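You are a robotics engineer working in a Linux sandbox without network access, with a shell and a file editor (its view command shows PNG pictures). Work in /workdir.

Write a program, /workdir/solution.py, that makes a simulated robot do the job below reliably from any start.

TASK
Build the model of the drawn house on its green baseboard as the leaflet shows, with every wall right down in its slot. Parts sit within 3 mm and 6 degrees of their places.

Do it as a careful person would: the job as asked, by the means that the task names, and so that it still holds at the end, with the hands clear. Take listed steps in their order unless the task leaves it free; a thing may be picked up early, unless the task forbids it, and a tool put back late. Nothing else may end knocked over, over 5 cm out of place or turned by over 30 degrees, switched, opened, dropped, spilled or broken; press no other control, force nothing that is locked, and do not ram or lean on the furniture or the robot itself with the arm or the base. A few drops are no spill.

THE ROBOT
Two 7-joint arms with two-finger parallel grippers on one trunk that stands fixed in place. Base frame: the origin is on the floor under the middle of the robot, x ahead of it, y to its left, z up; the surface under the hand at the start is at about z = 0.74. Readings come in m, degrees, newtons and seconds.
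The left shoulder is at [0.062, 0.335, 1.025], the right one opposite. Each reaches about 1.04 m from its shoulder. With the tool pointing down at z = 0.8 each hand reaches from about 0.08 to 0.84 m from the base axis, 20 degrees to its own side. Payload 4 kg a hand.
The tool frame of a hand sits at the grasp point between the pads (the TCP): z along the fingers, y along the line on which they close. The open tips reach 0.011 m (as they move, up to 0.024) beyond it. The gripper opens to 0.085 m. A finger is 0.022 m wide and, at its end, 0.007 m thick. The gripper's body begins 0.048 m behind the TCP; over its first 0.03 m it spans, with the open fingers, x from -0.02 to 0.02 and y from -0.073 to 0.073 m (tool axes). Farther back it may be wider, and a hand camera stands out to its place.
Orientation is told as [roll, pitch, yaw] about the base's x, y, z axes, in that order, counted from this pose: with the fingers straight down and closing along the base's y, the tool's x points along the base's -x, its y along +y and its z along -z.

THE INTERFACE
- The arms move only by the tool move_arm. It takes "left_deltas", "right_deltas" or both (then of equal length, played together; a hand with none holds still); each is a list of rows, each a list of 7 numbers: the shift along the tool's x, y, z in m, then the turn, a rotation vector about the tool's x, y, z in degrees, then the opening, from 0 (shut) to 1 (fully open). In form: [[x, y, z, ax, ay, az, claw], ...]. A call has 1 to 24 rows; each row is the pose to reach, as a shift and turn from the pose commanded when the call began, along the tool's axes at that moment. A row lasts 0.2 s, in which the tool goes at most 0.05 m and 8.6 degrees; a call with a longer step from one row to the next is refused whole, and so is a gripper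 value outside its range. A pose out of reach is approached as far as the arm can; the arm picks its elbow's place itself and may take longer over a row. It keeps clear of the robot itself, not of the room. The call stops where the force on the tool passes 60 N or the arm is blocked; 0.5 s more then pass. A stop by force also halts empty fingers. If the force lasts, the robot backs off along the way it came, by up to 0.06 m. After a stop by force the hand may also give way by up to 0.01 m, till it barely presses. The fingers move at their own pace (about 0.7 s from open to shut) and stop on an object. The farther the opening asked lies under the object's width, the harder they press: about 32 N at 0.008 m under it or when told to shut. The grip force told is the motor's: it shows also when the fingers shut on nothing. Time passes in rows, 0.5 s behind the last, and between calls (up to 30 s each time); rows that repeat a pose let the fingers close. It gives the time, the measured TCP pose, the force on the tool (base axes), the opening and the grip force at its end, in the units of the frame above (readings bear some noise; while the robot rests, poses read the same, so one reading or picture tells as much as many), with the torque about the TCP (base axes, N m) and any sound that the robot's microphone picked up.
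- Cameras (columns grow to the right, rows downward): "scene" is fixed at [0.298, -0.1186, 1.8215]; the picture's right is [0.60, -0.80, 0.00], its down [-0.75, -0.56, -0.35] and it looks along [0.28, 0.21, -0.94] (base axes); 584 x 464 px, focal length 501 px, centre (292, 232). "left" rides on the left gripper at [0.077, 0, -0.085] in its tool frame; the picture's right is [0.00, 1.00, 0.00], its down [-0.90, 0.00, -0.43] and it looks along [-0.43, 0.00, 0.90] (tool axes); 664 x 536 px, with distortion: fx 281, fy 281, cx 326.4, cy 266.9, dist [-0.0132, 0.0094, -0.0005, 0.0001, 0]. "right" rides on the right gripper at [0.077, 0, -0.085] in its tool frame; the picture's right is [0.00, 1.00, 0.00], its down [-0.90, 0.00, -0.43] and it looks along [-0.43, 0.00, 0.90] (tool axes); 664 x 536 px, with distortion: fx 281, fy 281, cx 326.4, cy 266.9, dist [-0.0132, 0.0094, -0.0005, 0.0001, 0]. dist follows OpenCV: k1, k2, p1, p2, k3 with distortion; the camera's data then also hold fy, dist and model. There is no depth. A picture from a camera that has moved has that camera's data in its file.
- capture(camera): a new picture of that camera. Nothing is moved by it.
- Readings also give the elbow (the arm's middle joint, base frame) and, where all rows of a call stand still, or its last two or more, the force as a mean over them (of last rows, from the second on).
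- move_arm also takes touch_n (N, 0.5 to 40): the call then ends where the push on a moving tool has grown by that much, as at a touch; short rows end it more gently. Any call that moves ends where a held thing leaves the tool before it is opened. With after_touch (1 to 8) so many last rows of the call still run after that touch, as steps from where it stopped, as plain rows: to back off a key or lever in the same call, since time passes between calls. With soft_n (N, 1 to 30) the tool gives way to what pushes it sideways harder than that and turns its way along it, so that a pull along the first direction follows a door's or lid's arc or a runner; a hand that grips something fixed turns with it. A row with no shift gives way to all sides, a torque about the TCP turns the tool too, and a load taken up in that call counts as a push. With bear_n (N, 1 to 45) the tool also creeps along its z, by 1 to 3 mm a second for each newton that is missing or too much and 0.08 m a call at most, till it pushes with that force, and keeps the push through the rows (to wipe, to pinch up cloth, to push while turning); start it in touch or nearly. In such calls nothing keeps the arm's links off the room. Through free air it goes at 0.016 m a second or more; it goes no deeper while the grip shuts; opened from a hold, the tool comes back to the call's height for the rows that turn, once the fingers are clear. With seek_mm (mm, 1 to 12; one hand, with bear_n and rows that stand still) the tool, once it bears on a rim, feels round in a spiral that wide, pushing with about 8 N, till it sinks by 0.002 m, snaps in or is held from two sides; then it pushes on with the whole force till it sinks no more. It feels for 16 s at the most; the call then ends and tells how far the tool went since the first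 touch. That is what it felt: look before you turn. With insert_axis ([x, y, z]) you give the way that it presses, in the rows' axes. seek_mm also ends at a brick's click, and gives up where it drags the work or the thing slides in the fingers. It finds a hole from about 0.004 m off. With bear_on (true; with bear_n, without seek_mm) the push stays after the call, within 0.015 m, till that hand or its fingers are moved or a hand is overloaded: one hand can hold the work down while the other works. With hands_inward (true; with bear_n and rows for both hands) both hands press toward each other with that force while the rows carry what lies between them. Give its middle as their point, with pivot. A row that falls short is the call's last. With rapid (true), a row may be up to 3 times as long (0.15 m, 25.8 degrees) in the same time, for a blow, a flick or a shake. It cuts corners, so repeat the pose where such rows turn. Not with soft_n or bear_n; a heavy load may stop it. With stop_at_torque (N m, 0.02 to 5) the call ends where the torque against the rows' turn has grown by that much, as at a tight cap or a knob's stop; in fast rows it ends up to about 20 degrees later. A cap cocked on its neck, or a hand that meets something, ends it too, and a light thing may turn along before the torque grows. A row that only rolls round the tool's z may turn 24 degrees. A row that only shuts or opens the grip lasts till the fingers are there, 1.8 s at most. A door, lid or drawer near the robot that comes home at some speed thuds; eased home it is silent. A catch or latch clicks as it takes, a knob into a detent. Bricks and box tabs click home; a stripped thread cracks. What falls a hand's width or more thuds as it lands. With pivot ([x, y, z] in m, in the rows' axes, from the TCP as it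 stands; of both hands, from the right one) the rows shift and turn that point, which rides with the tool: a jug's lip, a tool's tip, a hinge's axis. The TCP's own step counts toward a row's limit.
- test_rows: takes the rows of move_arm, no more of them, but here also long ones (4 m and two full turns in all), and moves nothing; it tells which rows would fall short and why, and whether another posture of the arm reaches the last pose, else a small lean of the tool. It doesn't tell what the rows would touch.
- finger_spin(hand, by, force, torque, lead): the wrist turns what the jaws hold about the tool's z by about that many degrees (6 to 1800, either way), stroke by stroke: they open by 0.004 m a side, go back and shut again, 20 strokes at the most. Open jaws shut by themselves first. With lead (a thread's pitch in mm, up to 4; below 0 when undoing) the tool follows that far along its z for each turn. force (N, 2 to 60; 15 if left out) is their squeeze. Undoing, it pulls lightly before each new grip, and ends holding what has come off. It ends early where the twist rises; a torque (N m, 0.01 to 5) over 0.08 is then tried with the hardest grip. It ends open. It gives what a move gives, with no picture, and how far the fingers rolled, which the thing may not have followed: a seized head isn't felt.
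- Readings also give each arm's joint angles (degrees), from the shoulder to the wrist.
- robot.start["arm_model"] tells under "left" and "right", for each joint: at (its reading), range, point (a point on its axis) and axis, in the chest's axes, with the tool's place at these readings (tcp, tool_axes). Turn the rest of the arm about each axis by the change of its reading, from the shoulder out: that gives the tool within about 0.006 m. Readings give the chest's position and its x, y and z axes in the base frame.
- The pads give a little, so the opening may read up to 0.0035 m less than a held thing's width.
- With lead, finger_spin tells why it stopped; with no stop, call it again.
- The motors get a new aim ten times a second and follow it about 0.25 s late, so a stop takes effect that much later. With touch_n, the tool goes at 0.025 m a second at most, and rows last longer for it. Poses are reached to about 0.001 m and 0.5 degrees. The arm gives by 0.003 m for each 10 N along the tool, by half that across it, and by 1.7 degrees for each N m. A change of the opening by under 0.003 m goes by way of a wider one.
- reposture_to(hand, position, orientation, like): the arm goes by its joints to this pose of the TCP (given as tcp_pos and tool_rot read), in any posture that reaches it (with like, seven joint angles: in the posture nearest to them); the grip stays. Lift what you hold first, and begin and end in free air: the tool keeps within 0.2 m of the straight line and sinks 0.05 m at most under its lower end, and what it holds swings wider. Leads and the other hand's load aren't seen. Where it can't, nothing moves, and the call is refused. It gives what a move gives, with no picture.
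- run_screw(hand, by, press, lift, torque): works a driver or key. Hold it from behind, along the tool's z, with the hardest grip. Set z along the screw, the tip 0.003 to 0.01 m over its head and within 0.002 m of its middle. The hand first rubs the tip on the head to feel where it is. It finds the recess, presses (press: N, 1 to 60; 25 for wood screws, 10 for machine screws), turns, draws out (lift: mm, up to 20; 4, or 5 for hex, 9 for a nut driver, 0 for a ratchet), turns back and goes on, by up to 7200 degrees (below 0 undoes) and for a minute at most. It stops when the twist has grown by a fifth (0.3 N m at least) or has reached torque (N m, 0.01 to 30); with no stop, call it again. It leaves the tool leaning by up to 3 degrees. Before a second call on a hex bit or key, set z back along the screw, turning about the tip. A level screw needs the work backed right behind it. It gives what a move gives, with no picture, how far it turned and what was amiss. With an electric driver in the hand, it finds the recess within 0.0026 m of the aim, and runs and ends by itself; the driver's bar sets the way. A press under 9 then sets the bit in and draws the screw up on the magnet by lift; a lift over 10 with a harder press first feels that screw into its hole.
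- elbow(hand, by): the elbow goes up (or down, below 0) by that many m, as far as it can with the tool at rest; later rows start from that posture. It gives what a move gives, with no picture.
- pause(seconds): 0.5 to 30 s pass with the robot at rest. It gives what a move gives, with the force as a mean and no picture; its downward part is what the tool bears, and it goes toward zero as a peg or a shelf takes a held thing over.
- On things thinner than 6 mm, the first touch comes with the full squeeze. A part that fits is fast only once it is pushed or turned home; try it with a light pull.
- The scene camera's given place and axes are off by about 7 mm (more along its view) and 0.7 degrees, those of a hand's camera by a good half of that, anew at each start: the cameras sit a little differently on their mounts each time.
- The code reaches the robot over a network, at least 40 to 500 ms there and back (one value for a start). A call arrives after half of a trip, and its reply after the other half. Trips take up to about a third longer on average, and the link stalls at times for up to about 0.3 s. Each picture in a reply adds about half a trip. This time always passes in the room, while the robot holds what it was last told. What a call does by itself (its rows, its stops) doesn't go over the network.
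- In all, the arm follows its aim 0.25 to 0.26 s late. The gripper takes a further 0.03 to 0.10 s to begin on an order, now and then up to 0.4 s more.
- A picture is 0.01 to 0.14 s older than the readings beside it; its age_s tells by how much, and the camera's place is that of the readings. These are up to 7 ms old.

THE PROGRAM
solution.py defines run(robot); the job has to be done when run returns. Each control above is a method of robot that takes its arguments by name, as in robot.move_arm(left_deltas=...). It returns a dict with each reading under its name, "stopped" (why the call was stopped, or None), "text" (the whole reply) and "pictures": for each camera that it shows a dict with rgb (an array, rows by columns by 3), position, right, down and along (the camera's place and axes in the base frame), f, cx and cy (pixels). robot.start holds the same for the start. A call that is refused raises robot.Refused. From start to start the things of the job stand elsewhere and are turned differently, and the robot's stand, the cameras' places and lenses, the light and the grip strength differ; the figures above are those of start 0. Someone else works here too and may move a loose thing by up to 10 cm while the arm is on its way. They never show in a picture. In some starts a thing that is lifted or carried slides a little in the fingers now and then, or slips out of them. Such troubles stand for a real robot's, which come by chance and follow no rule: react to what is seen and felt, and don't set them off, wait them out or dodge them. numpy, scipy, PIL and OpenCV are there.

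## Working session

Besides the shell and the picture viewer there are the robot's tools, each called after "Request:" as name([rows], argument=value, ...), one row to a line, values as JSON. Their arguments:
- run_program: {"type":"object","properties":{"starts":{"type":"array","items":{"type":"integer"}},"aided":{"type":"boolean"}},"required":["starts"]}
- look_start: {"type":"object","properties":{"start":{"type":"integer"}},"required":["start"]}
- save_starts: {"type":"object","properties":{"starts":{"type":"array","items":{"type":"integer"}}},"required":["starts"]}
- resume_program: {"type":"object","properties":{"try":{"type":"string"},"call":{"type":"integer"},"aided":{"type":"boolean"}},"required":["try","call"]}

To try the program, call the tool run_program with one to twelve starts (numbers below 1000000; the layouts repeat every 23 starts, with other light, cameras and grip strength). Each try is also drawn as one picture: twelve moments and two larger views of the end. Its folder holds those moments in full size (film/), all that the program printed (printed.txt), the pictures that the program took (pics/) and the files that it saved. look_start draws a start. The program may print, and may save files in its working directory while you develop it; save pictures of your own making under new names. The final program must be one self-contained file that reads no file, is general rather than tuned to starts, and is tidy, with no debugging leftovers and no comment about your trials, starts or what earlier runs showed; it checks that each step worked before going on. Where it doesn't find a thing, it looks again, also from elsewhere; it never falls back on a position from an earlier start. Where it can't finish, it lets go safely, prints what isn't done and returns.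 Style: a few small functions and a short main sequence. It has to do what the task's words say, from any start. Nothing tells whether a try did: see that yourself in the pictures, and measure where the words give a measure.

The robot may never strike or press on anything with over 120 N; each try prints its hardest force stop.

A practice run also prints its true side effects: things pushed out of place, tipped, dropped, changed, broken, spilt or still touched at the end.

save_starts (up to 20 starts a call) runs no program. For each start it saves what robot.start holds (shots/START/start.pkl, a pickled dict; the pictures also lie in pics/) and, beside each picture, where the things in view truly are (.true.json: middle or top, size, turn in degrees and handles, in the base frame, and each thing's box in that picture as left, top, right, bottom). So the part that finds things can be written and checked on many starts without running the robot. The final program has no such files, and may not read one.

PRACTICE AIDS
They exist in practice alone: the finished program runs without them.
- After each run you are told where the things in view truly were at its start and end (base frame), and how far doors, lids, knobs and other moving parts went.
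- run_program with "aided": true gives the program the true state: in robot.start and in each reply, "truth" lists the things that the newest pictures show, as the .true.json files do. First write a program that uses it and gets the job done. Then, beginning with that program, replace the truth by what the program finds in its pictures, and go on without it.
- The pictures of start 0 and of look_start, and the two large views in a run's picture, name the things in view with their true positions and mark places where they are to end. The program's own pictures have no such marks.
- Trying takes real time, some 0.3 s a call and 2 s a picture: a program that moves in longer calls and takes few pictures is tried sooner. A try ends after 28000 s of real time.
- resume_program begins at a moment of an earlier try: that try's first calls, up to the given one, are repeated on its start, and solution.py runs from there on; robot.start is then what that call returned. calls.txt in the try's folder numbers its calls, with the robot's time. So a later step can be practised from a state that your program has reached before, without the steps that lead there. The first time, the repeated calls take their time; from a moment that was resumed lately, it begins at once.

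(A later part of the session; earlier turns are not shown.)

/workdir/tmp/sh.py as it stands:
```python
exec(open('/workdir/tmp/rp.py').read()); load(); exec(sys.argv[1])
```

Request:
run_program(starts=[47,48,49,50,51,52,54,56,57,59,60,61], aided=true)

```text
start 47: the program ran to its end; ended at 558 s after 226 calls; force stops 0; side effects: none; picture: runs/013_start47/film.png
truly, at the start (base frame, m): model baseboard middle [0.665, 0.05, 0.749], turned -90.0 degrees; arched door wall middle [0.674, 0.275, 0.777], turned -79.0 degrees; arched window wall middle [0.526, 0.246, 0.777], turned -79.0 degrees; tall glazed wall middle [0.576, 0.256, 0.777], turned -79.0 degrees; short plain wall middle [0.772, 0.294, 0.777], turned -79.0 degrees; long plain wall middle [0.601, 0.385, 0.777], turned -79.0 degrees; wing end wall middle [0.625, 0.265, 0.777], turned -79.0 degrees; wing back wall middle [0.65, 0.395, 0.777], turned -79.0 degrees; wing window wall middle [0.503, 0.366, 0.777], turned -79.0 degrees; short upper wall middle [0.748, 0.414, 0.774], turned -79.0 degrees; long upper wall middle [0.699, 0.404, 0.774], turned -79.0 degrees; low glazed wall middle [0.723, 0.285, 0.774], turned -79.0 degrees; long boarded wall middle [0.552, 0.375, 0.774], turned -79.0 degrees; porch column middle [0.526, 0.083, 0.777], turned -105.0 degrees; porch column middle [0.513, 0.035, 0.777], turned -105.0 degrees; model staircase middle [0.518, -0.046, 0.766], turned 53.0 degrees
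truly, at the end (base frame, m): model baseboard middle [0.665, 0.05, 0.749], turned -90.0 degrees; arched door wall middle [0.674, 0.275, 0.777], turned -79.0 degrees; arched window wall middle [0.526, 0.246, 0.777], turned -79.0 degrees; tall glazed wall middle [0.576, 0.256, 0.777], turned -79.0 degrees; short plain wall middle [0.772, 0.294, 0.777], turned -79.0 degrees; long plain wall middle [0.601, 0.385, 0.777], turned -79.0 degrees; wing end wall middle [0.625, 0.265, 0.777], turned -79.0 degrees; wing back wall middle [0.65, 0.395, 0.777], turned -79.0 degrees; wing window wall middle [0.503, 0.366, 0.777], turned -79.0 degrees; short upper wall middle [0.748, 0.414, 0.774], turned -79.0 degrees; long upper wall middle [0.699, 0.404, 0.774], turned -79.0 degrees; low glazed wall middle [0.723, 0.285, 0.774], turned -79.0 degrees; long boarded wall middle [0.552, 0.375, 0.774], turned -79.0 degrees; porch column middle [0.526, 0.083, 0.777], turned -105.0 degrees; porch column middle [0.513, 0.035, 0.777], turned -105.0 degrees; model staircase middle [0.518, -0.046, 0.766], turned 53.0 degrees
Trying again: cannot find the baseboard
Trying again: cannot find the baseboard
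Trying again: cannot find the baseboard
Trying again: cannot find the baseboard
Trying again: cannot find the baseboard
Trying again: cannot find the baseboard
Trying again: cannot find the baseboard
Giving up: cannot find the baseboard
Not in place: staircase, tall glazed wall, short plain wall, arched door wall, arched window wall, long plain wall, wing end wall, wing window wall, wing back wall, left column, right column, wing deck, porch deck, low glazed wall, short upper wall, long boarded wall, long upper wall, wing storey, wing roof, main roof
calls 227 pics 96 cpu 181

start 48: the program ran to its end; ended at 1507 s after 599 calls; force stops 0; side effects: none; picture: runs/013_start48/film.png
truly, at the start (base frame, m): model baseboard middle [0.706, 0.05, 0.749], turned -91.0 degrees; arched door wall middle [0.667, 0.274, 0.777], turned -91.0 degrees; arched window wall middle [0.517, 0.277, 0.777], turned -91.0 degrees; tall glazed wall middle [0.567, 0.276, 0.777], turned -91.0 degrees; short plain wall middle [0.767, 0.272, 0.777], turned -91.0 degrees; long plain wall middle [0.619, 0.397, 0.777], turned -91.0 degrees; wing end wall middle [0.617, 0.275, 0.777], turned -91.0 degrees; wing back wall middle [0.669, 0.396, 0.777], turned -91.0 degrees; wing window wall middle [0.519, 0.399, 0.777], turned -91.0 degrees; short upper wall middle [0.769, 0.394, 0.774], turned -91.0 degrees; long upper wall middle [0.719, 0.395, 0.774], turned -91.0 degrees; low glazed wall middle [0.717, 0.273, 0.774], turned -91.0 degrees; long boarded wall middle [0.569, 0.398, 0.774], turned -91.0 degrees; porch column middle [0.578, 0.14, 0.777], turned -104.0 degrees; porch column middle [0.566, 0.091, 0.777], turned -104.0 degrees; model staircase middle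 [0.579, -0.019, 0.766], turned -144.0 degrees
truly, at the end (base frame, m): model baseboard middle [0.705, 0.05, 0.749], turned -90.0 degrees; arched door wall middle [0.689, -0.035, 0.781], turned -90.0 degrees; arched window wall middle [0.69, 0.018, 0.781], turned -91.0 degrees; tall glazed wall middle [0.729, -0.06, 0.781], turned 0.0 degrees; short plain wall middle [0.729, 0.036, 0.781], turned 0.0 degrees; long plain wall middle [0.769, -0.012, 0.781], turned -90.0 degrees; wing end wall middle [0.74, 0.156, 0.781], turned 0.0 degrees; wing back wall middle [0.762, 0.1, 0.781], turned 90.0 degrees; wing window wall middle [0.718, 0.101, 0.781], turned -90.0 degrees; short upper wall middle [0.769, 0.394, 0.774], turned -91.0 degrees; long upper wall middle [0.719, 0.395, 0.774], turned -91.0 degrees; low glazed wall middle [0.743, 0.273, 0.758], turned -91.0 degrees; long boarded wall middle [0.569, 0.398, 0.774], turned -91.0 degrees; porch column middle [0.649, -0.053, 0.781], turned -136.0 degrees; porch column middle [0.649, 0.031, 0.781], turned -99.0 degrees; model staircase middle [0.729, -0.011, 0.776], turned -90.0 degrees
Trying again: DEV DROP 8/9
Trying again: the arched window wall met something on its way down
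Trying again: DEV DROP 14/12
Trying again: DEV DROP 23/29
Trying again: DEV DROP 5/9
Trying again: DEV DROP 8/4
Trying again: the fingers missed the wing deck
Trying again: the left arm was stopped on its way
Trying again: the left arm was stopped on its way
Trying again: the left arm was stopped on its way
Trying again: the left arm was stopped on its way
Trying again: the left arm was stopped on its way
Trying again: the left arm was stopped on its way
Giving up: the left arm was stopped on its way
Trying again: the left arm was stopped on its way
Trying again: the left arm was stopped on its way
Trying again: the left arm was stopped on its way
Trying again: the left arm was stopped on its way
Trying again: the left arm was stopped on its way
Trying again: the left arm was stopped on its way
Trying again: the left arm was stopped on its way
Giving up: the left arm was stopped on its way
Not in place: wing deck, porch deck, low glazed wall, short upper wall, long boarded wall, long upper wall, wing storey, wing roof, main roof
calls 600 pics 180 cpu 212

start 49: the program ran to its end; ended at 804 s after 342 calls; force stops 0; side effects: none; picture: runs/013_start49/film.png
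truly, at the start (base frame, m): model baseboard middle [0.604, 0.045, 0.749], turned -96.0 degrees; arched door wall middle [0.61, 0.287, 0.777], turned -78.0 degrees; arched window wall middle [0.463, 0.257, 0.777], turned -78.0 degrees; tall glazed wall middle [0.512, 0.267, 0.777], turned -78.0 degrees; short plain wall middle [0.708, 0.307, 0.777], turned -78.0 degrees; long plain wall middle [0.536, 0.396, 0.777], turned -78.0 degrees; wing end wall middle [0.561, 0.277, 0.777], turned -78.0 degrees; wing back wall middle [0.585, 0.407, 0.777], turned -78.0 degrees; wing window wall middle [0.438, 0.376, 0.777], turned -78.0 degrees; short upper wall middle [0.683, 0.427, 0.774], turned -78.0 degrees; long upper wall middle [0.634, 0.417, 0.774], turned -78.0 degrees; low glazed wall middle [0.659, 0.297, 0.774], turned -78.0 degrees; long boarded wall middle [0.487, 0.386, 0.774], turned -78.0 degrees; porch column middle [0.471, 0.1, 0.777], turned -89.0 degrees; porch column middle [0.472, 0.05, 0.777], turned -89.0 degrees; model staircase middle [0.431, -0.053, 0.766], turned 26.0 degrees
truly, at the end (base frame, m): model baseboard middle [0.602, 0.046, 0.749], turned -96.0 degrees; arched door wall middle [0.578, -0.037, 0.781], turned -96.0 degrees; arched window wall middle [0.583, 0.015, 0.781], turned -96.0 degrees; tall glazed wall middle [0.615, -0.066, 0.781], turned -6.0 degrees; short plain wall middle [0.625, 0.03, 0.781], turned 174.0 degrees; long plain wall middle [0.66, -0.022, 0.781], turned -96.0 degrees; wing end wall middle [0.647, 0.148, 0.781], turned -6.0 degrees; wing back wall middle [0.712, 0.173, 0.756], turned -72.0 degrees; wing window wall middle [0.619, 0.095, 0.781], turned -96.0 degrees; short upper wall middle [0.684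, 0.427, 0.774], turned -78.0 degrees; long upper wall middle [0.635, 0.417, 0.774], turned -78.0 degrees; low glazed wall middle [0.659, 0.297, 0.774], turned -78.0 degrees; long boarded wall middle [0.488, 0.387, 0.774], turned -78.0 degrees; porch column middle [0.471, 0.1, 0.777], turned -89.0 degrees; porch column middle [0.472, 0.05, 0.777], turned -89.0 degrees; model staircase middle [0.62, -0.018, 0.776], turned -96.0 degrees
Trying again: DEV DROP 23/20
Trying again: DEV DROP 13/13
Trying again: DEV DROP 13/13
Trying again: DEV DROP 8/10
Trying again: no grip takes the wing back wall to its place
Trying again: no grip takes the wing back wall to its place
Trying again: no grip takes the wing back wall to its place
Trying again: no grip takes the wing back wall to its place
Trying again: no grip takes the wing back wall to its place
Trying again: no grip takes the wing back wall to its place
Giving up: no grip takes the wing back wall to its place
Not in place: wing back wall, left column, right column, wing deck, porch deck, low glazed wall, short upper wall, long boarded wall, long upper wall, wing storey, wing roof, main roof
calls 343 pics 114 cpu 171

start 50: the simulator could not run this start; take another

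start 51: the simulator could not run this start; take another

start 52: the simulator could not run this start; take another

start 54: the program ran to its end; ended at 2250 s after 836 calls; force stops 0; side effects: none; picture: runs/013_start54/film.png
truly, at the start (base frame, m): model baseboard middle [0.72, -0.113, 0.749], turned -90.0 degrees; arched door wall middle [0.683, 0.142, 0.777], turned -93.0 degrees; arched window wall middle [0.534, 0.15, 0.777], turned -93.0 degrees; tall glazed wall middle [0.584, 0.147, 0.777], turned -93.0 degrees; short plain wall middle [0.783, 0.137, 0.777], turned -93.0 degrees; long plain wall middle [0.64, 0.267, 0.777], turned -93.0 degrees; wing end wall middle [0.634, 0.145, 0.777], turned -93.0 degrees; wing back wall middle [0.69, 0.264, 0.777], turned -93.0 degrees; wing window wall middle [0.54, 0.272, 0.777], turned -93.0 degrees; short upper wall middle [0.789, 0.259, 0.774], turned -93.0 degrees; long upper wall middle [0.74, 0.262, 0.774], turned -93.0 degrees; low glazed wall middle [0.733, 0.14, 0.774], turned -93.0 degrees; long boarded wall middle [0.59, 0.269, 0.774], turned -93.0 degrees; porch column middle [0.561, -0.084, 0.777], turned -77.0 degrees; porch column middle [0.572, -0.133, 0.777], turned -77.0 degrees; model staircase middle [0.566, -0.204, 0.766], turned 117.0 degrees
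truly, at the end (base frame, m): model baseboard middle [0.7, -0.112, 0.749], turned -95.0 degrees; arched window wall middle [0.68, -0.143, 0.781], turned -95.0 degrees; tall glazed wall middle [0.713, -0.223, 0.781], turned 175.0 degrees; short plain wall middle [0.722, -0.128, 0.781], turned -5.0 degrees; wing window wall middle [0.716, -0.063, 0.781], turned -95.0 degrees; short upper wall middle [0.723, -0.128, 0.845], turned 175.0 degrees; low glazed wall middle [0.714, -0.223, 0.844], turned -5.0 degrees; long boarded wall middle [0.679, -0.172, 0.844], turned -95.0 degrees; porch column middle [0.634, -0.21, 0.781], turned -96.0 degrees; porch column middle [0.642, -0.126, 0.781], turned -73.0 degrees; porch deck middle [0.697, -0.174, 0.826], turned -95.0 degrees; wing canopy middle [0.729, -0.058, 0.823], turned -95.0 degrees; wing upper storey middle [0.737, -0.066, 0.844], turned 85.0 degrees; skylight roof middle [0.738, -0.066, 0.87], turned -95.0 degrees; water tank roof middle [0.719, -0.175, 0.883], turned -96.0 degrees
Trying again: DEV DROP 16/30
Trying again: DEV DROP 11/13
Trying again: cannot find the long plain wall
Trying again: DEV DROP 9/11
Trying again: DEV DROP 13/20
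Trying again: DEV DROP 19/25
Trying again: DEV DROP 21/16
The house is built.
calls 837 pics 308 cpu 463

start 56: the simulator could not run this start; take another

start 57: the program ran to its end; ended at 556 s after 219 calls; force stops 0; side effects: none; picture: runs/013_start57/film.png
truly, at the start (base frame, m): model baseboard middle [0.629, -0.085, 0.749], turned -91.0 degrees; arched door wall middle [0.605, 0.147, 0.777], turned -97.0 degrees; arched window wall middle [0.456, 0.165, 0.777], turned -97.0 degrees; tall glazed wall middle [0.506, 0.159, 0.777], turned -97.0 degrees; short plain wall middle [0.704, 0.134, 0.777], turned -97.0 degrees; long plain wall middle [0.57, 0.274, 0.777], turned -97.0 degrees; wing end wall middle [0.555, 0.153, 0.777], turned -97.0 degrees; wing back wall middle [0.62, 0.268, 0.777], turned -97.0 degrees; wing window wall middle [0.471, 0.286, 0.777], turned -97.0 degrees; short upper wall middle [0.719, 0.256, 0.774], turned -97.0 degrees; long upper wall middle [0.67, 0.262, 0.774], turned -97.0 degrees; low glazed wall middle [0.655, 0.141, 0.774], turned -97.0 degrees; long boarded wall middle [0.521, 0.28, 0.774], turned -97.0 degrees; porch column middle [0.462, 0.002, 0.777], turned -81.0 degrees; porch column middle [0.47, -0.048, 0.777], turned -81.0 degrees; model staircase middle [0.468, -0.114, 0.766], turned 46.0 degrees
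truly, at the end (base frame, m): model baseboard middle [0.628, -0.087, 0.749], turned -91.0 degrees; arched door wall middle [0.611, -0.172, 0.781], turned -91.0 degrees; arched window wall middle [0.612, -0.119, 0.781], turned -91.0 degrees; tall glazed wall middle [0.65, -0.198, 0.781], turned 179.0 degrees; short plain wall middle [0.652, -0.102, 0.781], turned -1.0 degrees; long plain wall middle [0.733, -0.146, 0.754], turned -93.0 degrees; wing end wall middle [0.555, 0.153, 0.777], turned -97.0 degrees; wing back wall middle [0.62, 0.268, 0.777], turned -97.0 degrees; wing window wall middle [0.471, 0.286, 0.777], turned -97.0 degrees; short upper wall middle [0.719, 0.255, 0.774], turned -97.0 degrees; long upper wall middle [0.669, 0.262, 0.774], turned -97.0 degrees; low glazed wall middle [0.654, 0.141, 0.774], turned -97.0 degrees; long boarded wall middle [0.52, 0.28, 0.774], turned -97.0 degrees; porch column middle [0.462, 0.002, 0.777], turned -81.0 degrees; porch column middle [0.47, -0.048, 0.777], turned -81.0 degrees; model staircase middle [0.651, -0.149, 0.776], turned -91.0 degrees
Trying again: DEV DROP 8/23
Trying again: DEV DROP 16/13
Trying again: no grip takes the long plain wall to its place
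Trying again: no grip takes the long plain wall to its place
Trying again: no grip takes the long plain wall to its place
Trying again: no grip takes the long plain wall to its place
Trying again: no grip takes the long plain wall to its place
Trying again: no grip takes the long plain wall to its place
Giving up: no grip takes the long plain wall to its place
Not in place: long plain wall, wing end wall, wing window wall, wing back wall, left column, right column, wing deck, porch deck, low glazed wall, short upper wall, long boarded wall, long upper wall, wing storey, wing roof, main roof
calls 220 pics 73 cpu 132

start 59: the program ran to its end; ended at 1062 s after 428 calls; force stops 0; side effects: none; picture: runs/013_start59/film.png
truly, at the start (base frame, m): model baseboard middle [0.705, 0.063, 0.749], turned -90.0 degrees; arched door wall middle [0.681, 0.292, 0.777], turned -86.0 degrees; arched window wall middle [0.531, 0.282, 0.777], turned -86.0 degrees; tall glazed wall middle [0.581, 0.285, 0.777], turned -86.0 degrees; short plain wall middle [0.781, 0.298, 0.777], turned -86.0 degrees; long plain wall middle [0.623, 0.41, 0.777], turned -86.0 degrees; wing end wall middle [0.631, 0.289, 0.777], turned -86.0 degrees; wing back wall middle [0.673, 0.413, 0.777], turned -86.0 degrees; wing window wall middle [0.524, 0.404, 0.777], turned -86.0 degrees; short upper wall middle [0.773, 0.42, 0.774], turned -86.0 degrees; long upper wall middle [0.723, 0.416, 0.774], turned -86.0 degrees; low glazed wall middle [0.731, 0.295, 0.774], turned -86.0 degrees; long boarded wall middle [0.574, 0.407, 0.774], turned -86.0 degrees; porch column middle [0.564, 0.122, 0.777], turned -85.0 degrees; porch column middle [0.568, 0.072, 0.777], turned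 -85.0 degrees; model staircase middle [0.567, 0.203, 0.766], turned -162.0 degrees
truly, at the end (base frame, m): model baseboard middle [0.69, 0.063, 0.749], turned -93.0 degrees; arched door wall middle [0.67, -0.021, 0.781], turned 86.0 degrees; arched window wall middle [0.672, 0.032, 0.781], turned -93.0 degrees; tall glazed wall middle [0.708, -0.048, 0.781], turned 177.0 degrees; short plain wall middle [0.713, 0.048, 0.781], turned 177.0 degrees; long plain wall middle [0.751, -0.002, 0.781], turned -93.0 degrees; wing end wall middle [0.729, 0.141, 0.762], turned -4.0 degrees; wing back wall middle [0.755, 0.153, 0.768], turned -77.0 degrees; wing window wall middle [0.705, 0.113, 0.781], turned 87.0 degrees; short upper wall middle [0.773, 0.419, 0.774], turned -87.0 degrees; long upper wall middle [0.723, 0.416, 0.774], turned -87.0 degrees; low glazed wall middle [0.731, 0.297, 0.774], turned -87.0 degrees; long boarded wall middle [0.574, 0.407, 0.774], turned -87.0 degrees; porch column middle [0.589, 0.212, 0.747], turned -126.0 degrees; porch column middle [0.568, 0.037, 0.756], turned 60.0 degrees; model staircase middle [0.711, 0.0, 0.776], turned -93.0 degrees
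Trying again: DEV DROP 11/15
Trying again: the tall glazed wall met something on its way down
Trying again: DEV DROP 13/9
Trying again: DEV DROP 7/9
Trying again: no grip takes the wing back wall to its place
Trying again: no grip takes the wing back wall to its place
Trying again: no grip takes the wing back wall to its place
Trying again: no grip takes the wing back wall to its place
Trying again: no grip takes the wing back wall to its place
Trying again: no grip takes the wing back wall to its place
Giving up: no grip takes the wing back wall to its place
Not in place: wing back wall, left column, right column, wing deck, porch deck, low glazed wall, short upper wall, long boarded wall, long upper wall, wing storey, wing roof, main roof
calls 429 pics 148 cpu 207

start 60: the program ran to its end; ended at 259 s after 90 calls; force stops 0; side effects: none; picture: runs/013_start60/film.png
truly, at the start (base frame, m): model baseboard middle [0.654, -0.031, 0.749], turned -80.0 degrees; arched door wall middle [0.655, 0.212, 0.777], turned -98.0 degrees; arched window wall middle [0.507, 0.232, 0.777], turned -98.0 degrees; tall glazed wall middle [0.556, 0.225, 0.777], turned -98.0 degrees; short plain wall middle [0.755, 0.198, 0.777], turned -98.0 degrees; long plain wall middle [0.623, 0.339, 0.777], turned -98.0 degrees; wing end wall middle [0.606, 0.219, 0.777], turned -98.0 degrees; wing back wall middle [0.672, 0.333, 0.777], turned -98.0 degrees; wing window wall middle [0.524, 0.353, 0.777], turned -98.0 degrees; short upper wall middle [0.771, 0.319, 0.774], turned -98.0 degrees; long upper wall middle [0.722, 0.326, 0.774], turned -98.0 degrees; low glazed wall middle [0.705, 0.205, 0.774], turned -98.0 degrees; long boarded wall middle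 [0.573, 0.346, 0.774], turned -98.0 degrees; porch column middle [0.514, 0.087, 0.777], turned -96.0 degrees; porch column middle [0.509, 0.037, 0.777], turned -96.0 degrees; model staircase middle [0.776, -0.227, 0.766], turned 71.0 degrees
truly, at the end (base frame, m): model baseboard middle [0.654, -0.031, 0.749], turned -80.0 degrees; arched door wall middle [0.655, 0.212, 0.777], turned -98.0 degrees; arched window wall middle [0.507, 0.232, 0.777], turned -98.0 degrees; tall glazed wall middle [0.556, 0.225, 0.777], turned -98.0 degrees; short plain wall middle [0.755, 0.198, 0.777], turned -98.0 degrees; long plain wall middle [0.623, 0.339, 0.777], turned -98.0 degrees; wing end wall middle [0.606, 0.219, 0.777], turned -98.0 degrees; wing back wall middle [0.672, 0.333, 0.777], turned -98.0 degrees; wing window wall middle [0.524, 0.353, 0.777], turned -98.0 degrees; short upper wall middle [0.771, 0.319, 0.774], turned -98.0 degrees; long upper wall middle [0.722, 0.326, 0.774], turned -98.0 degrees; low glazed wall middle [0.705, 0.205, 0.774], turned -98.0 degrees; long boarded wall middle [0.573, 0.346, 0.774], turned -98.0 degrees; porch column middle [0.514, 0.087, 0.777], turned -96.0 degrees; porch column middle [0.509, 0.037, 0.777], turned -96.0 degrees; model staircase middle [0.774, -0.166, 0.748], turned -156.0 degrees
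Trying again: DEV DROP 23/34
Trying again: no grip takes the staircase to its place
Trying again: no grip takes the staircase to its place
Trying again: no grip takes the staircase to its place
Trying again: no grip takes the staircase to its place
Trying again: no grip takes the staircase to its place
Trying again: no grip takes the staircase to its place
Giving up: no grip takes the staircase to its place
Not in place: staircase, tall glazed wall, short plain wall, arched door wall, arched window wall, long plain wall, wing end wall, wing window wall, wing back wall, left column, right column, wing deck, porch deck, low glazed wall, short upper wall, long boarded wall, long upper wall, wing storey, wing roof, main roof
calls 91 pics 29 cpu 108

start 61: the program ran to its end; ended at 2655 s after 1023 calls; force stops 0; side effects: none; picture: runs/013_start61/film.png
truly, at the start (base frame, m): model baseboard middle [0.634, -0.054, 0.749], turned -89.0 degrees; arched door wall middle [0.643, 0.186, 0.777], turned -85.0 degrees; arched window wall middle [0.493, 0.173, 0.777], turned -85.0 degrees; tall glazed wall middle [0.543, 0.177, 0.777], turned -85.0 degrees; short plain wall middle [0.742, 0.195, 0.777], turned -85.0 degrees; long plain wall middle [0.582, 0.303, 0.777], turned -85.0 degrees; wing end wall middle [0.593, 0.182, 0.777], turned -85.0 degrees; wing back wall middle [0.632, 0.308, 0.777], turned -85.0 degrees; wing window wall middle [0.482, 0.294, 0.777], turned -85.0 degrees; short upper wall middle [0.731, 0.317, 0.774], turned -85.0 degrees; long upper wall middle [0.682, 0.312, 0.774], turned -85.0 degrees; low glazed wall middle [0.692, 0.191, 0.774], turned -85.0 degrees; long boarded wall middle [0.532, 0.299, 0.774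], turned -85.0 degrees; porch column middle [0.511, -0.035, 0.777], turned -99.0 degrees; porch column middle [0.503, -0.084, 0.777], turned -99.0 degrees; model staircase middle [0.773, -0.215, 0.766], turned -81.0 degrees
truly, at the end (base frame, m): model baseboard middle [0.634, -0.054, 0.749], turned -89.0 degrees; arched door wall middle [0.62, -0.141, 0.781], turned -89.0 degrees; arched window wall middle [0.619, -0.088, 0.781], turned -89.0 degrees; tall glazed wall middle [0.66, -0.164, 0.781], turned -179.0 degrees; short plain wall middle [0.658, -0.068, 0.781], turned 1.0 degrees; long plain wall middle [0.699, -0.115, 0.781], turned 91.0 degrees; wing end wall middle [0.666, 0.052, 0.781], turned 1.0 degrees; wing back wall middle [0.689, -0.003, 0.781], turned -89.0 degrees; wing window wall middle [0.645, -0.004, 0.781], turned -89.0 degrees; short upper wall middle [0.731, 0.317, 0.774], turned -85.0 degrees; long upper wall middle [0.682, 0.312, 0.774], turned -85.0 degrees; low glazed wall middle [0.692, 0.191, 0.774], turned -85.0 degrees; long boarded wall middle [0.532, 0.299, 0.774], turned -85.0 degrees; porch column middle [0.578, -0.076, 0.781], turned -90.0 degrees; porch column middle [0.551, -0.226, 0.747], turned 105.0 degrees; model staircase middle [0.659, -0.116, 0.776], turned -89.0 degrees
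Trying again: DEV DROP 14/16
Trying again: cannot find the tall glazed wall
Trying again: DEV DROP 7/9
Trying again: DEV DROP 33/30
Trying again: DEV DROP 11/10
Trying again: DEV DROP 8/4
Trying again: cannot find the right column
Trying again: cannot find the right column
Trying again: cannot find the right column
Trying again: cannot find the right column
Trying again: cannot find the right column
Trying again: cannot find the right column
Giving up: cannot find the right column
Not in place: right column, wing deck, porch deck, low glazed wall, short upper wall, long boarded wall, long upper wall, wing storey, wing roof, main roof
calls 1024 pics 426 cpu 680
```

```bash
cd /workdir; ls -d runs/013*; ls runs/013_start50 runs/013_start51 2>&1 | head -20; free -m; df -h . | tail -1; du -sh runs; head -5 runs/013_start47/notes.txt | cut -c1-200; grep -h -E 'fallen|DROP|final False' runs/013_start{48,49,54,57,59,60}/notes.txt | sed -E 's/\.[0-9]{2}([] ])/&/g' | cut -c1-150
```

```text
runs/013_start47
runs/013_start48
runs/013_start49
runs/013_start50
runs/013_start51
runs/013_start52
runs/013_start54
runs/013_start56
runs/013_start57
runs/013_start59
runs/013_start60
runs/013_start61
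runs/013_start50:
pics
printed.txt
solution.py

runs/013_start51:
pics
printed.txt
solution.py
               total        used        free      shared  buff/cache   available
Mem:            3987         389        3518          13         313        3597
Swap:              0           0           0
/dev/vda        252G  3.5G   78G   5% /
2.0G	runs
  10 recognise baseboard [0.31 0.21 0.19 0.14 0.14 0.14] False
  18 recognise baseboard [0.31 0.27 0.26 0.16 0.14 0.10] False
  26 recognise baseboard [0.28 0.24 0.21 0.21 0.13 0.11] False
  26 MISHAP cannot find the baseboard
  38 recognise baseboard [0.29 0.26 0.18 0.14 0.13 0.13] False
 131 MISHAP DEV DROP 8/9
 145 fallen arched window wall 0.67 [647.86 82.72 789.92] [-9.31 16.47 49.92] up [-0.00 0.00 1.00]
 153 fallen arched window wall 0.54 [647.81 82.64 789.94] [-0.05 -0.07 49.94] up [0.00 0.00 1.00]
 188 MISHAP DEV DROP 14/12
 202 fallen long plain wall 0.76 [775.25 -13.43 790.55] [22.94 -56.23 50.55] up [0.00 0.01 1.00]
 211 fallen long plain wall 0.99 [775.52 -13.06 790.43] [0.28 0.38 50.43] up [0.00 0.00 1.00]
 259 MISHAP DEV DROP 23/29
 272 fallen wing window wall 0.46 [676.62 187.55 761.63] [15.37 5.49 21.63] up [-0.06 1.00 0.04]
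 280 fallen wing window wall 0.47 [675.97 187.12 762.24] [-0.66 -0.43 22.24] up [-0.05 1.00 0.02]
 280 plan wing window wall left w 61 final False cost 27.37 lean 5.02 [607.65 556.00 744.00 69.28 -69.28 -69.28]
 301 plan wing window wall left w 61 final False cost 19.37 lean 45.00 [689.05 105.29 817.50 -110.40 29.58 110.40]
 351 MISHAP DEV DROP 5/9
 365 fallen wing back wall 0.71 [722.97 258.68 766.81] [-11.71 66.57 26.81] up [0.00 1.00 0.02]
 373 fallen wing back wall 0.64 [722.52 258.87 766.77] [-0.45 0.18 26.77] up [-0.00 1.00 0.04]
 373 plan wing back wall left w 61 final False cost 26.57 lean 2.15 [607.82 556.00 744.00 69.28 -69.28 -69.28]
 394 plan wing back wall left w 61 final False cost 19.56 lean 45.00 [689.63 105.25 817.50 -110.40 29.58 110.40]
 444 MISHAP DEV DROP 8/4
 457 fallen left column 1.16 [649.53 30.52 782.72] [37.67 -26.80 42.72] up [-0.00 0.00 1.00]
 465 fallen left column 1.11 [649.63 30.58 782.72] [0.10 0.07 42.72] up [-0.00 0.00 1.00]
  54 MISHAP DEV DROP 23/20
  68 fallen staircase 0.48 [621.03 -23.44 769.56] [52.35 8.62 29.56] up [-0.00 -0.00 1.00]
  76 fallen staircase 0.49 [620.89 -23.21 770.08] [-0.14 0.23 30.08] up [-0.01 -0.00 1.00]
 124 MISHAP DEV DROP 13/13
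 137 fallen short plain wall 0.84 [640.55 81.52 762.50] [-0.08 -3.61 22.50] up [0.00 1.00 -0.00]
 145 fallen short plain wall 0.80 [640.44 81.33 762.36] [-0.11 -0.19 22.36] up [0.00 1.00 -0.00]
 236 MISHAP DEV DROP 13/13
 249 fallen wing end wall 0.90 [641.34 155.52 790.52] [23.46 -35.28 50.52] up [0.00 0.00 1.00]
 257 fallen wing end wall 0.74 [641.82 155.27 790.25] [0.48 -0.24 50.25] up [-0.00 0.01 1.00]
 304 MISHAP DEV DROP 8/10
 318 fallen wing back wall 0.74 [712.29 173.14 755.15] [58.82 25.10 15.15] up [0.00 0.93 -0.36]
 326 fallen wing back wall 0.97 [712.66 173.48 755.22] [0.37 0.34 15.22] up [-0.00 0.92 -0.38]
 120 MISHAP DEV DROP 16/30
 133 fallen arched door wall 0.60 [685.45 2.55 761.97] [2.01 14.17 21.97] up [-0.01 1.00 0.01]
 142 fallen arched door wall 0.59 [686.41 2.31 762.06] [0.96 -0.24 22.06] up [-0.02 1.00 -0.01]
 191 MISHAP DEV DROP 11/13
 204 fallen long plain wall 0.17 [941.65 -167.41 750.27] [196.92 -44.59 10.27] up [-0.04 1.00 0.01]
 212 fallen long plain wall 0.27 [948.22 -164.58 750.88] [53.49 -41.77 10.88] up [-0.02 1.00 -0.00]
 220 fallen long plain wall 0.22 [904.51 0.89 740.97] [53.72 17.64 0.97] up [-0.01 0.97 0.23]
 229 fallen long plain wall 0.30 [891.20 59.13 743.58] [146.47 31.95 3.58] up [0.00 0.98 0.18]
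 237 fallen long plain wall 0.20 [891.26 58.51 744.24] [0.06 -0.62 4.24] up [-0.06 0.98 0.16]
 246 fallen long plain wall 0.04 [730.49 129.89 811.60] [91.83 146.64 71.60] up [0.98 0.08 0.20]
 254 fallen long plain wall 0.10 [740.62 -86.51 804.39] [145.89 36.30 64.39] up [-0.34 0.31 -0.89]
 262 fallen long plain wall 0.06 [754.67 -106.22 808.89] [116.01 122.66 68.89] up [0.54 0.84 -0.00]
 270 fallen long plain wall 0.11 [931.37 -182.54 776.06] [186.65 90.27 36.06] up [-0.55 0.73 -0.40]
 278 fallen long plain wall 0.21 [929.93 -144.27 786.89] [79.14 84.61 46.89] up [0.95 0.29 -0.05]
 288 fallen long plain wall 0.13 [898.43 27.26 743.82] [53.30 -69.76 3.82] up [-0.00 1.00 -0.09]
 296 fallen long plain wall 0.14 [891.49 56.43 795.17] [-103.65 -40.59 55.17] up [-0.92 0.39 -0.04]
 304 fallen long plain wall 0.21 [892.99 162.95 790.54] [-58.21 -40.14 50.54] up [-0.87 0.18 0.46]
 312 fallen long plain wall 0.18 [851.83 133.28 797.46] [6.70 -113.74 57.46] up [-0.99 0.10 0.09]
 320 fallen long plain wall 0.36 [876.69 120.79 742.12] [137.62 -82.29 2.12] up [0.01 0.97 0.22]
 328 fallen long plain wall 0.17 [863.69 72.59 775.23] [-13.00 -48.21 35.23] up [0.00 0.09 -1.00]
 336 fallen long plain wall 0.15 [861.68 116.70 770.49] [166.55 19.68 30.49] up [-0.03 0.31 -0.95]
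 345 fallen long plain wall 0.65 [737.39 -78.89 807.83] [-1.67 -69.85 67.83] up [0.53 0.01 0.85]
 353 fallen long plain wall 0.66 [737.51 -78.79 807.20] [0.12 0.11 67.20] up [0.53 0.01 0.85]
 400 MISHAP DEV DROP 9/11
 413 fallen wing window wall 0.59 [690.54 -20.68 789.59] [3.53 -11.93 49.59] up [0.00 0.00 1.00]
 421 fallen wing window wall 0.77 [690.34 -20.57 789.83] [-0.21 0.11 49.83] up [0.00 0.00 1.00]
 440 plan wing back wall left w 8 final False cost 6.99 lean 0.00 [576.00 52.00 740.00 0.00 0.00 30.00]
 450 MISHAP DEV DROP 13/20
 463 fallen wing back wall 0.98 [632.42 133.70 785.86] [5.39 -10.91 45.86] up [0.00 0.00 1.00]
 471 fallen wing back wall 1.15 [632.38 133.63 785.73] [-0.04 -0.07 45.73] up [0.00 0.00 1.00]
 543 MISHAP DEV DROP 19/25
 557 fallen wing deck 0.65 [729.33 -147.25 822.03] [-9.58 4.65 82.03] up [-0.06 -0.01 1.00]
 565 fallen wing deck 0.71 [729.46 -147.22 821.56] [0.13 0.03 81.56] up [-0.06 -0.01 1.00]
 617 MISHAP DEV DROP 21/16
 630 fallen low glazed wall 0.57 [713.35 -338.64 743.59] [-3.54 -174.97 3.59] up [-0.00 1.00 -0.00]
 638 fallen low glazed wall 0.69 [712.71 -338.26 743.47] [-0.64 0.38 3.47] up [-0.00 1.00 -0.00]
 659 plan short upper wall left w 70 final False cost 7.58 lean 7.50 [576.00 16.00 740.00 -0.00 -0.00 -120.00]
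 720 plan long upper wall left w 8 final False cost 6.66 lean 0.00 [576.00 16.00 740.00 0.00 0.00 30.00]
  51 MISHAP DEV DROP 8/23
  64 fallen staircase 1.21 [516.99 -119.89 760.02] [4.18 -0.58 20.02] up [-0.00 -0.01 1.00]
  72 fallen staircase 1.20 [516.93 -119.89 759.73] [-0.06 -0.01 19.73] up [-0.01 -0.01 1.00]
 182 MISHAP DEV DROP 16/13
 195 fallen long plain wall 0.91 [733.15 -146.62 754.02] [56.73 -52.43 14.02] up [-0.00 0.96 -0.27]
 203 fallen long plain wall 0.76 [733.48 -146.18 754.01] [0.33 0.44 14.01] up [-0.02 0.96 -0.26]
  79 MISHAP DEV DROP 11/15
  92 fallen tall glazed wall 0.29 [560.77 90.72 764.41] [-117.26 59.48 24.41] up [-0.00 0.97 -0.25]
 100 fallen tall glazed wall 0.25 [852.93 8.12 782.06] [24.90 -23.12 42.06] up [-0.84 0.54 -0.03]
 108 fallen tall glazed wall 0.09 [868.82 154.50 774.80] [84.72 17.20 34.80] up [0.11 0.03 0.99]
 116 fallen tall glazed wall 0.09 [844.47 65.81 785.47] [166.44 -115.43 45.47] up [-0.99 0.03 -0.14]
 124 fallen tall glazed wall 0.45 [560.80 90.66 764.66] [-11.17 -46.64 24.66] up [-0.01 0.97 -0.25]
 132 fallen tall glazed wall 0.53 [560.76 90.68 764.38] [-0.04 0.02 24.38] up [-0.00 0.97 -0.25]
 132 plan tall glazed wall right w 61 final False cost 16.23 lean 33.10 [807.92 -335.58 744.30 29.58 -110.40 -110.40]
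 178 fallen tall glazed wall 0.50 [708.66 -47.04 782.79] [-17.83 55.29 42.79] up [0.00 0.01 1.00]
 186 fallen tall glazed wall 0.44 [708.65 -47.07 782.79] [-0.01 -0.03 42.79] up [0.00 0.00 1.00]
 238 MISHAP DEV DROP 13/9
 251 fallen arched door wall 0.79 [601.04 -92.10 744.83] [-70.37 -129.28 4.83] up [0.00 1.00 0.00]
 260 fallen arched door wall 0.73 [600.82 -92.05 744.40] [-0.22 0.05 4.40] up [0.00 1.00 0.03]
 260 plan arched door wall right w 61 final False cost 13.32 lean 1.74 [771.99 -280.30 744.00 87.75 -23.51 -23.51]
 390 MISHAP DEV DROP 7/9
 404 fallen wing back wall 0.93 [756.08 152.63 767.47] [19.51 -16.74 27.47] up [0.07 0.97 -0.22]
 412 fallen wing back wall 0.76 [756.40 152.89 767.54] [0.32 0.25 27.54] up [0.07 0.97 -0.23]
  53 MISHAP DEV DROP 23/34
  66 fallen staircase 0.73 [767.45 -162.45 747.71] [26.30 -0.95 7.71] up [-0.01 -1.00 0.02]
  74 fallen staircase 0.77 [767.29 -162.54 747.92] [-0.16 -0.09 7.92] up [-0.01 -1.00 0.01]
```

```bash
cd /workdir && for s in 50 51 52 56; do echo == $s; cat runs/013_start$s/printed.txt | tail -8; ls runs/013_start$s/pics | wc -l; ls -la --time-style=full-iso runs/013_start$s/pics | tail -1; done; python tmp/sh.py "
ims=[]
for s,i in ((49,326),(57,203),(59,412),(60,74),(54,204)):
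    r=(13,s); views,things,t=live(r,snapat(r,i))
    c=t.middle if s!=54 else np.array([737,-79,807.])
    for v in views: ims.append(draw(v,things,c,130,400,dots=v is views[0]))
sheet(ims,4,1,'/workdir/tmp/a.png')"
```

```text
== 50
42
-rw-r--r-- 1 agent agent 463912 1970-01-01 00:00:00.000000000 +0000 051_right.png
== 51
32
-rw-r--r-- 1 agent agent 438828 1970-01-01 00:00:00.000000000 +0000 038_right.png
== 52
42
-rw-r--r-- 1 agent agent 461648 1970-01-01 00:00:00.000000000 +0000 051_right.png
== 56
42
-rw-r--r-- 1 agent agent 454410 1970-01-01 00:00:00.000000000 +0000 050_right.png
```

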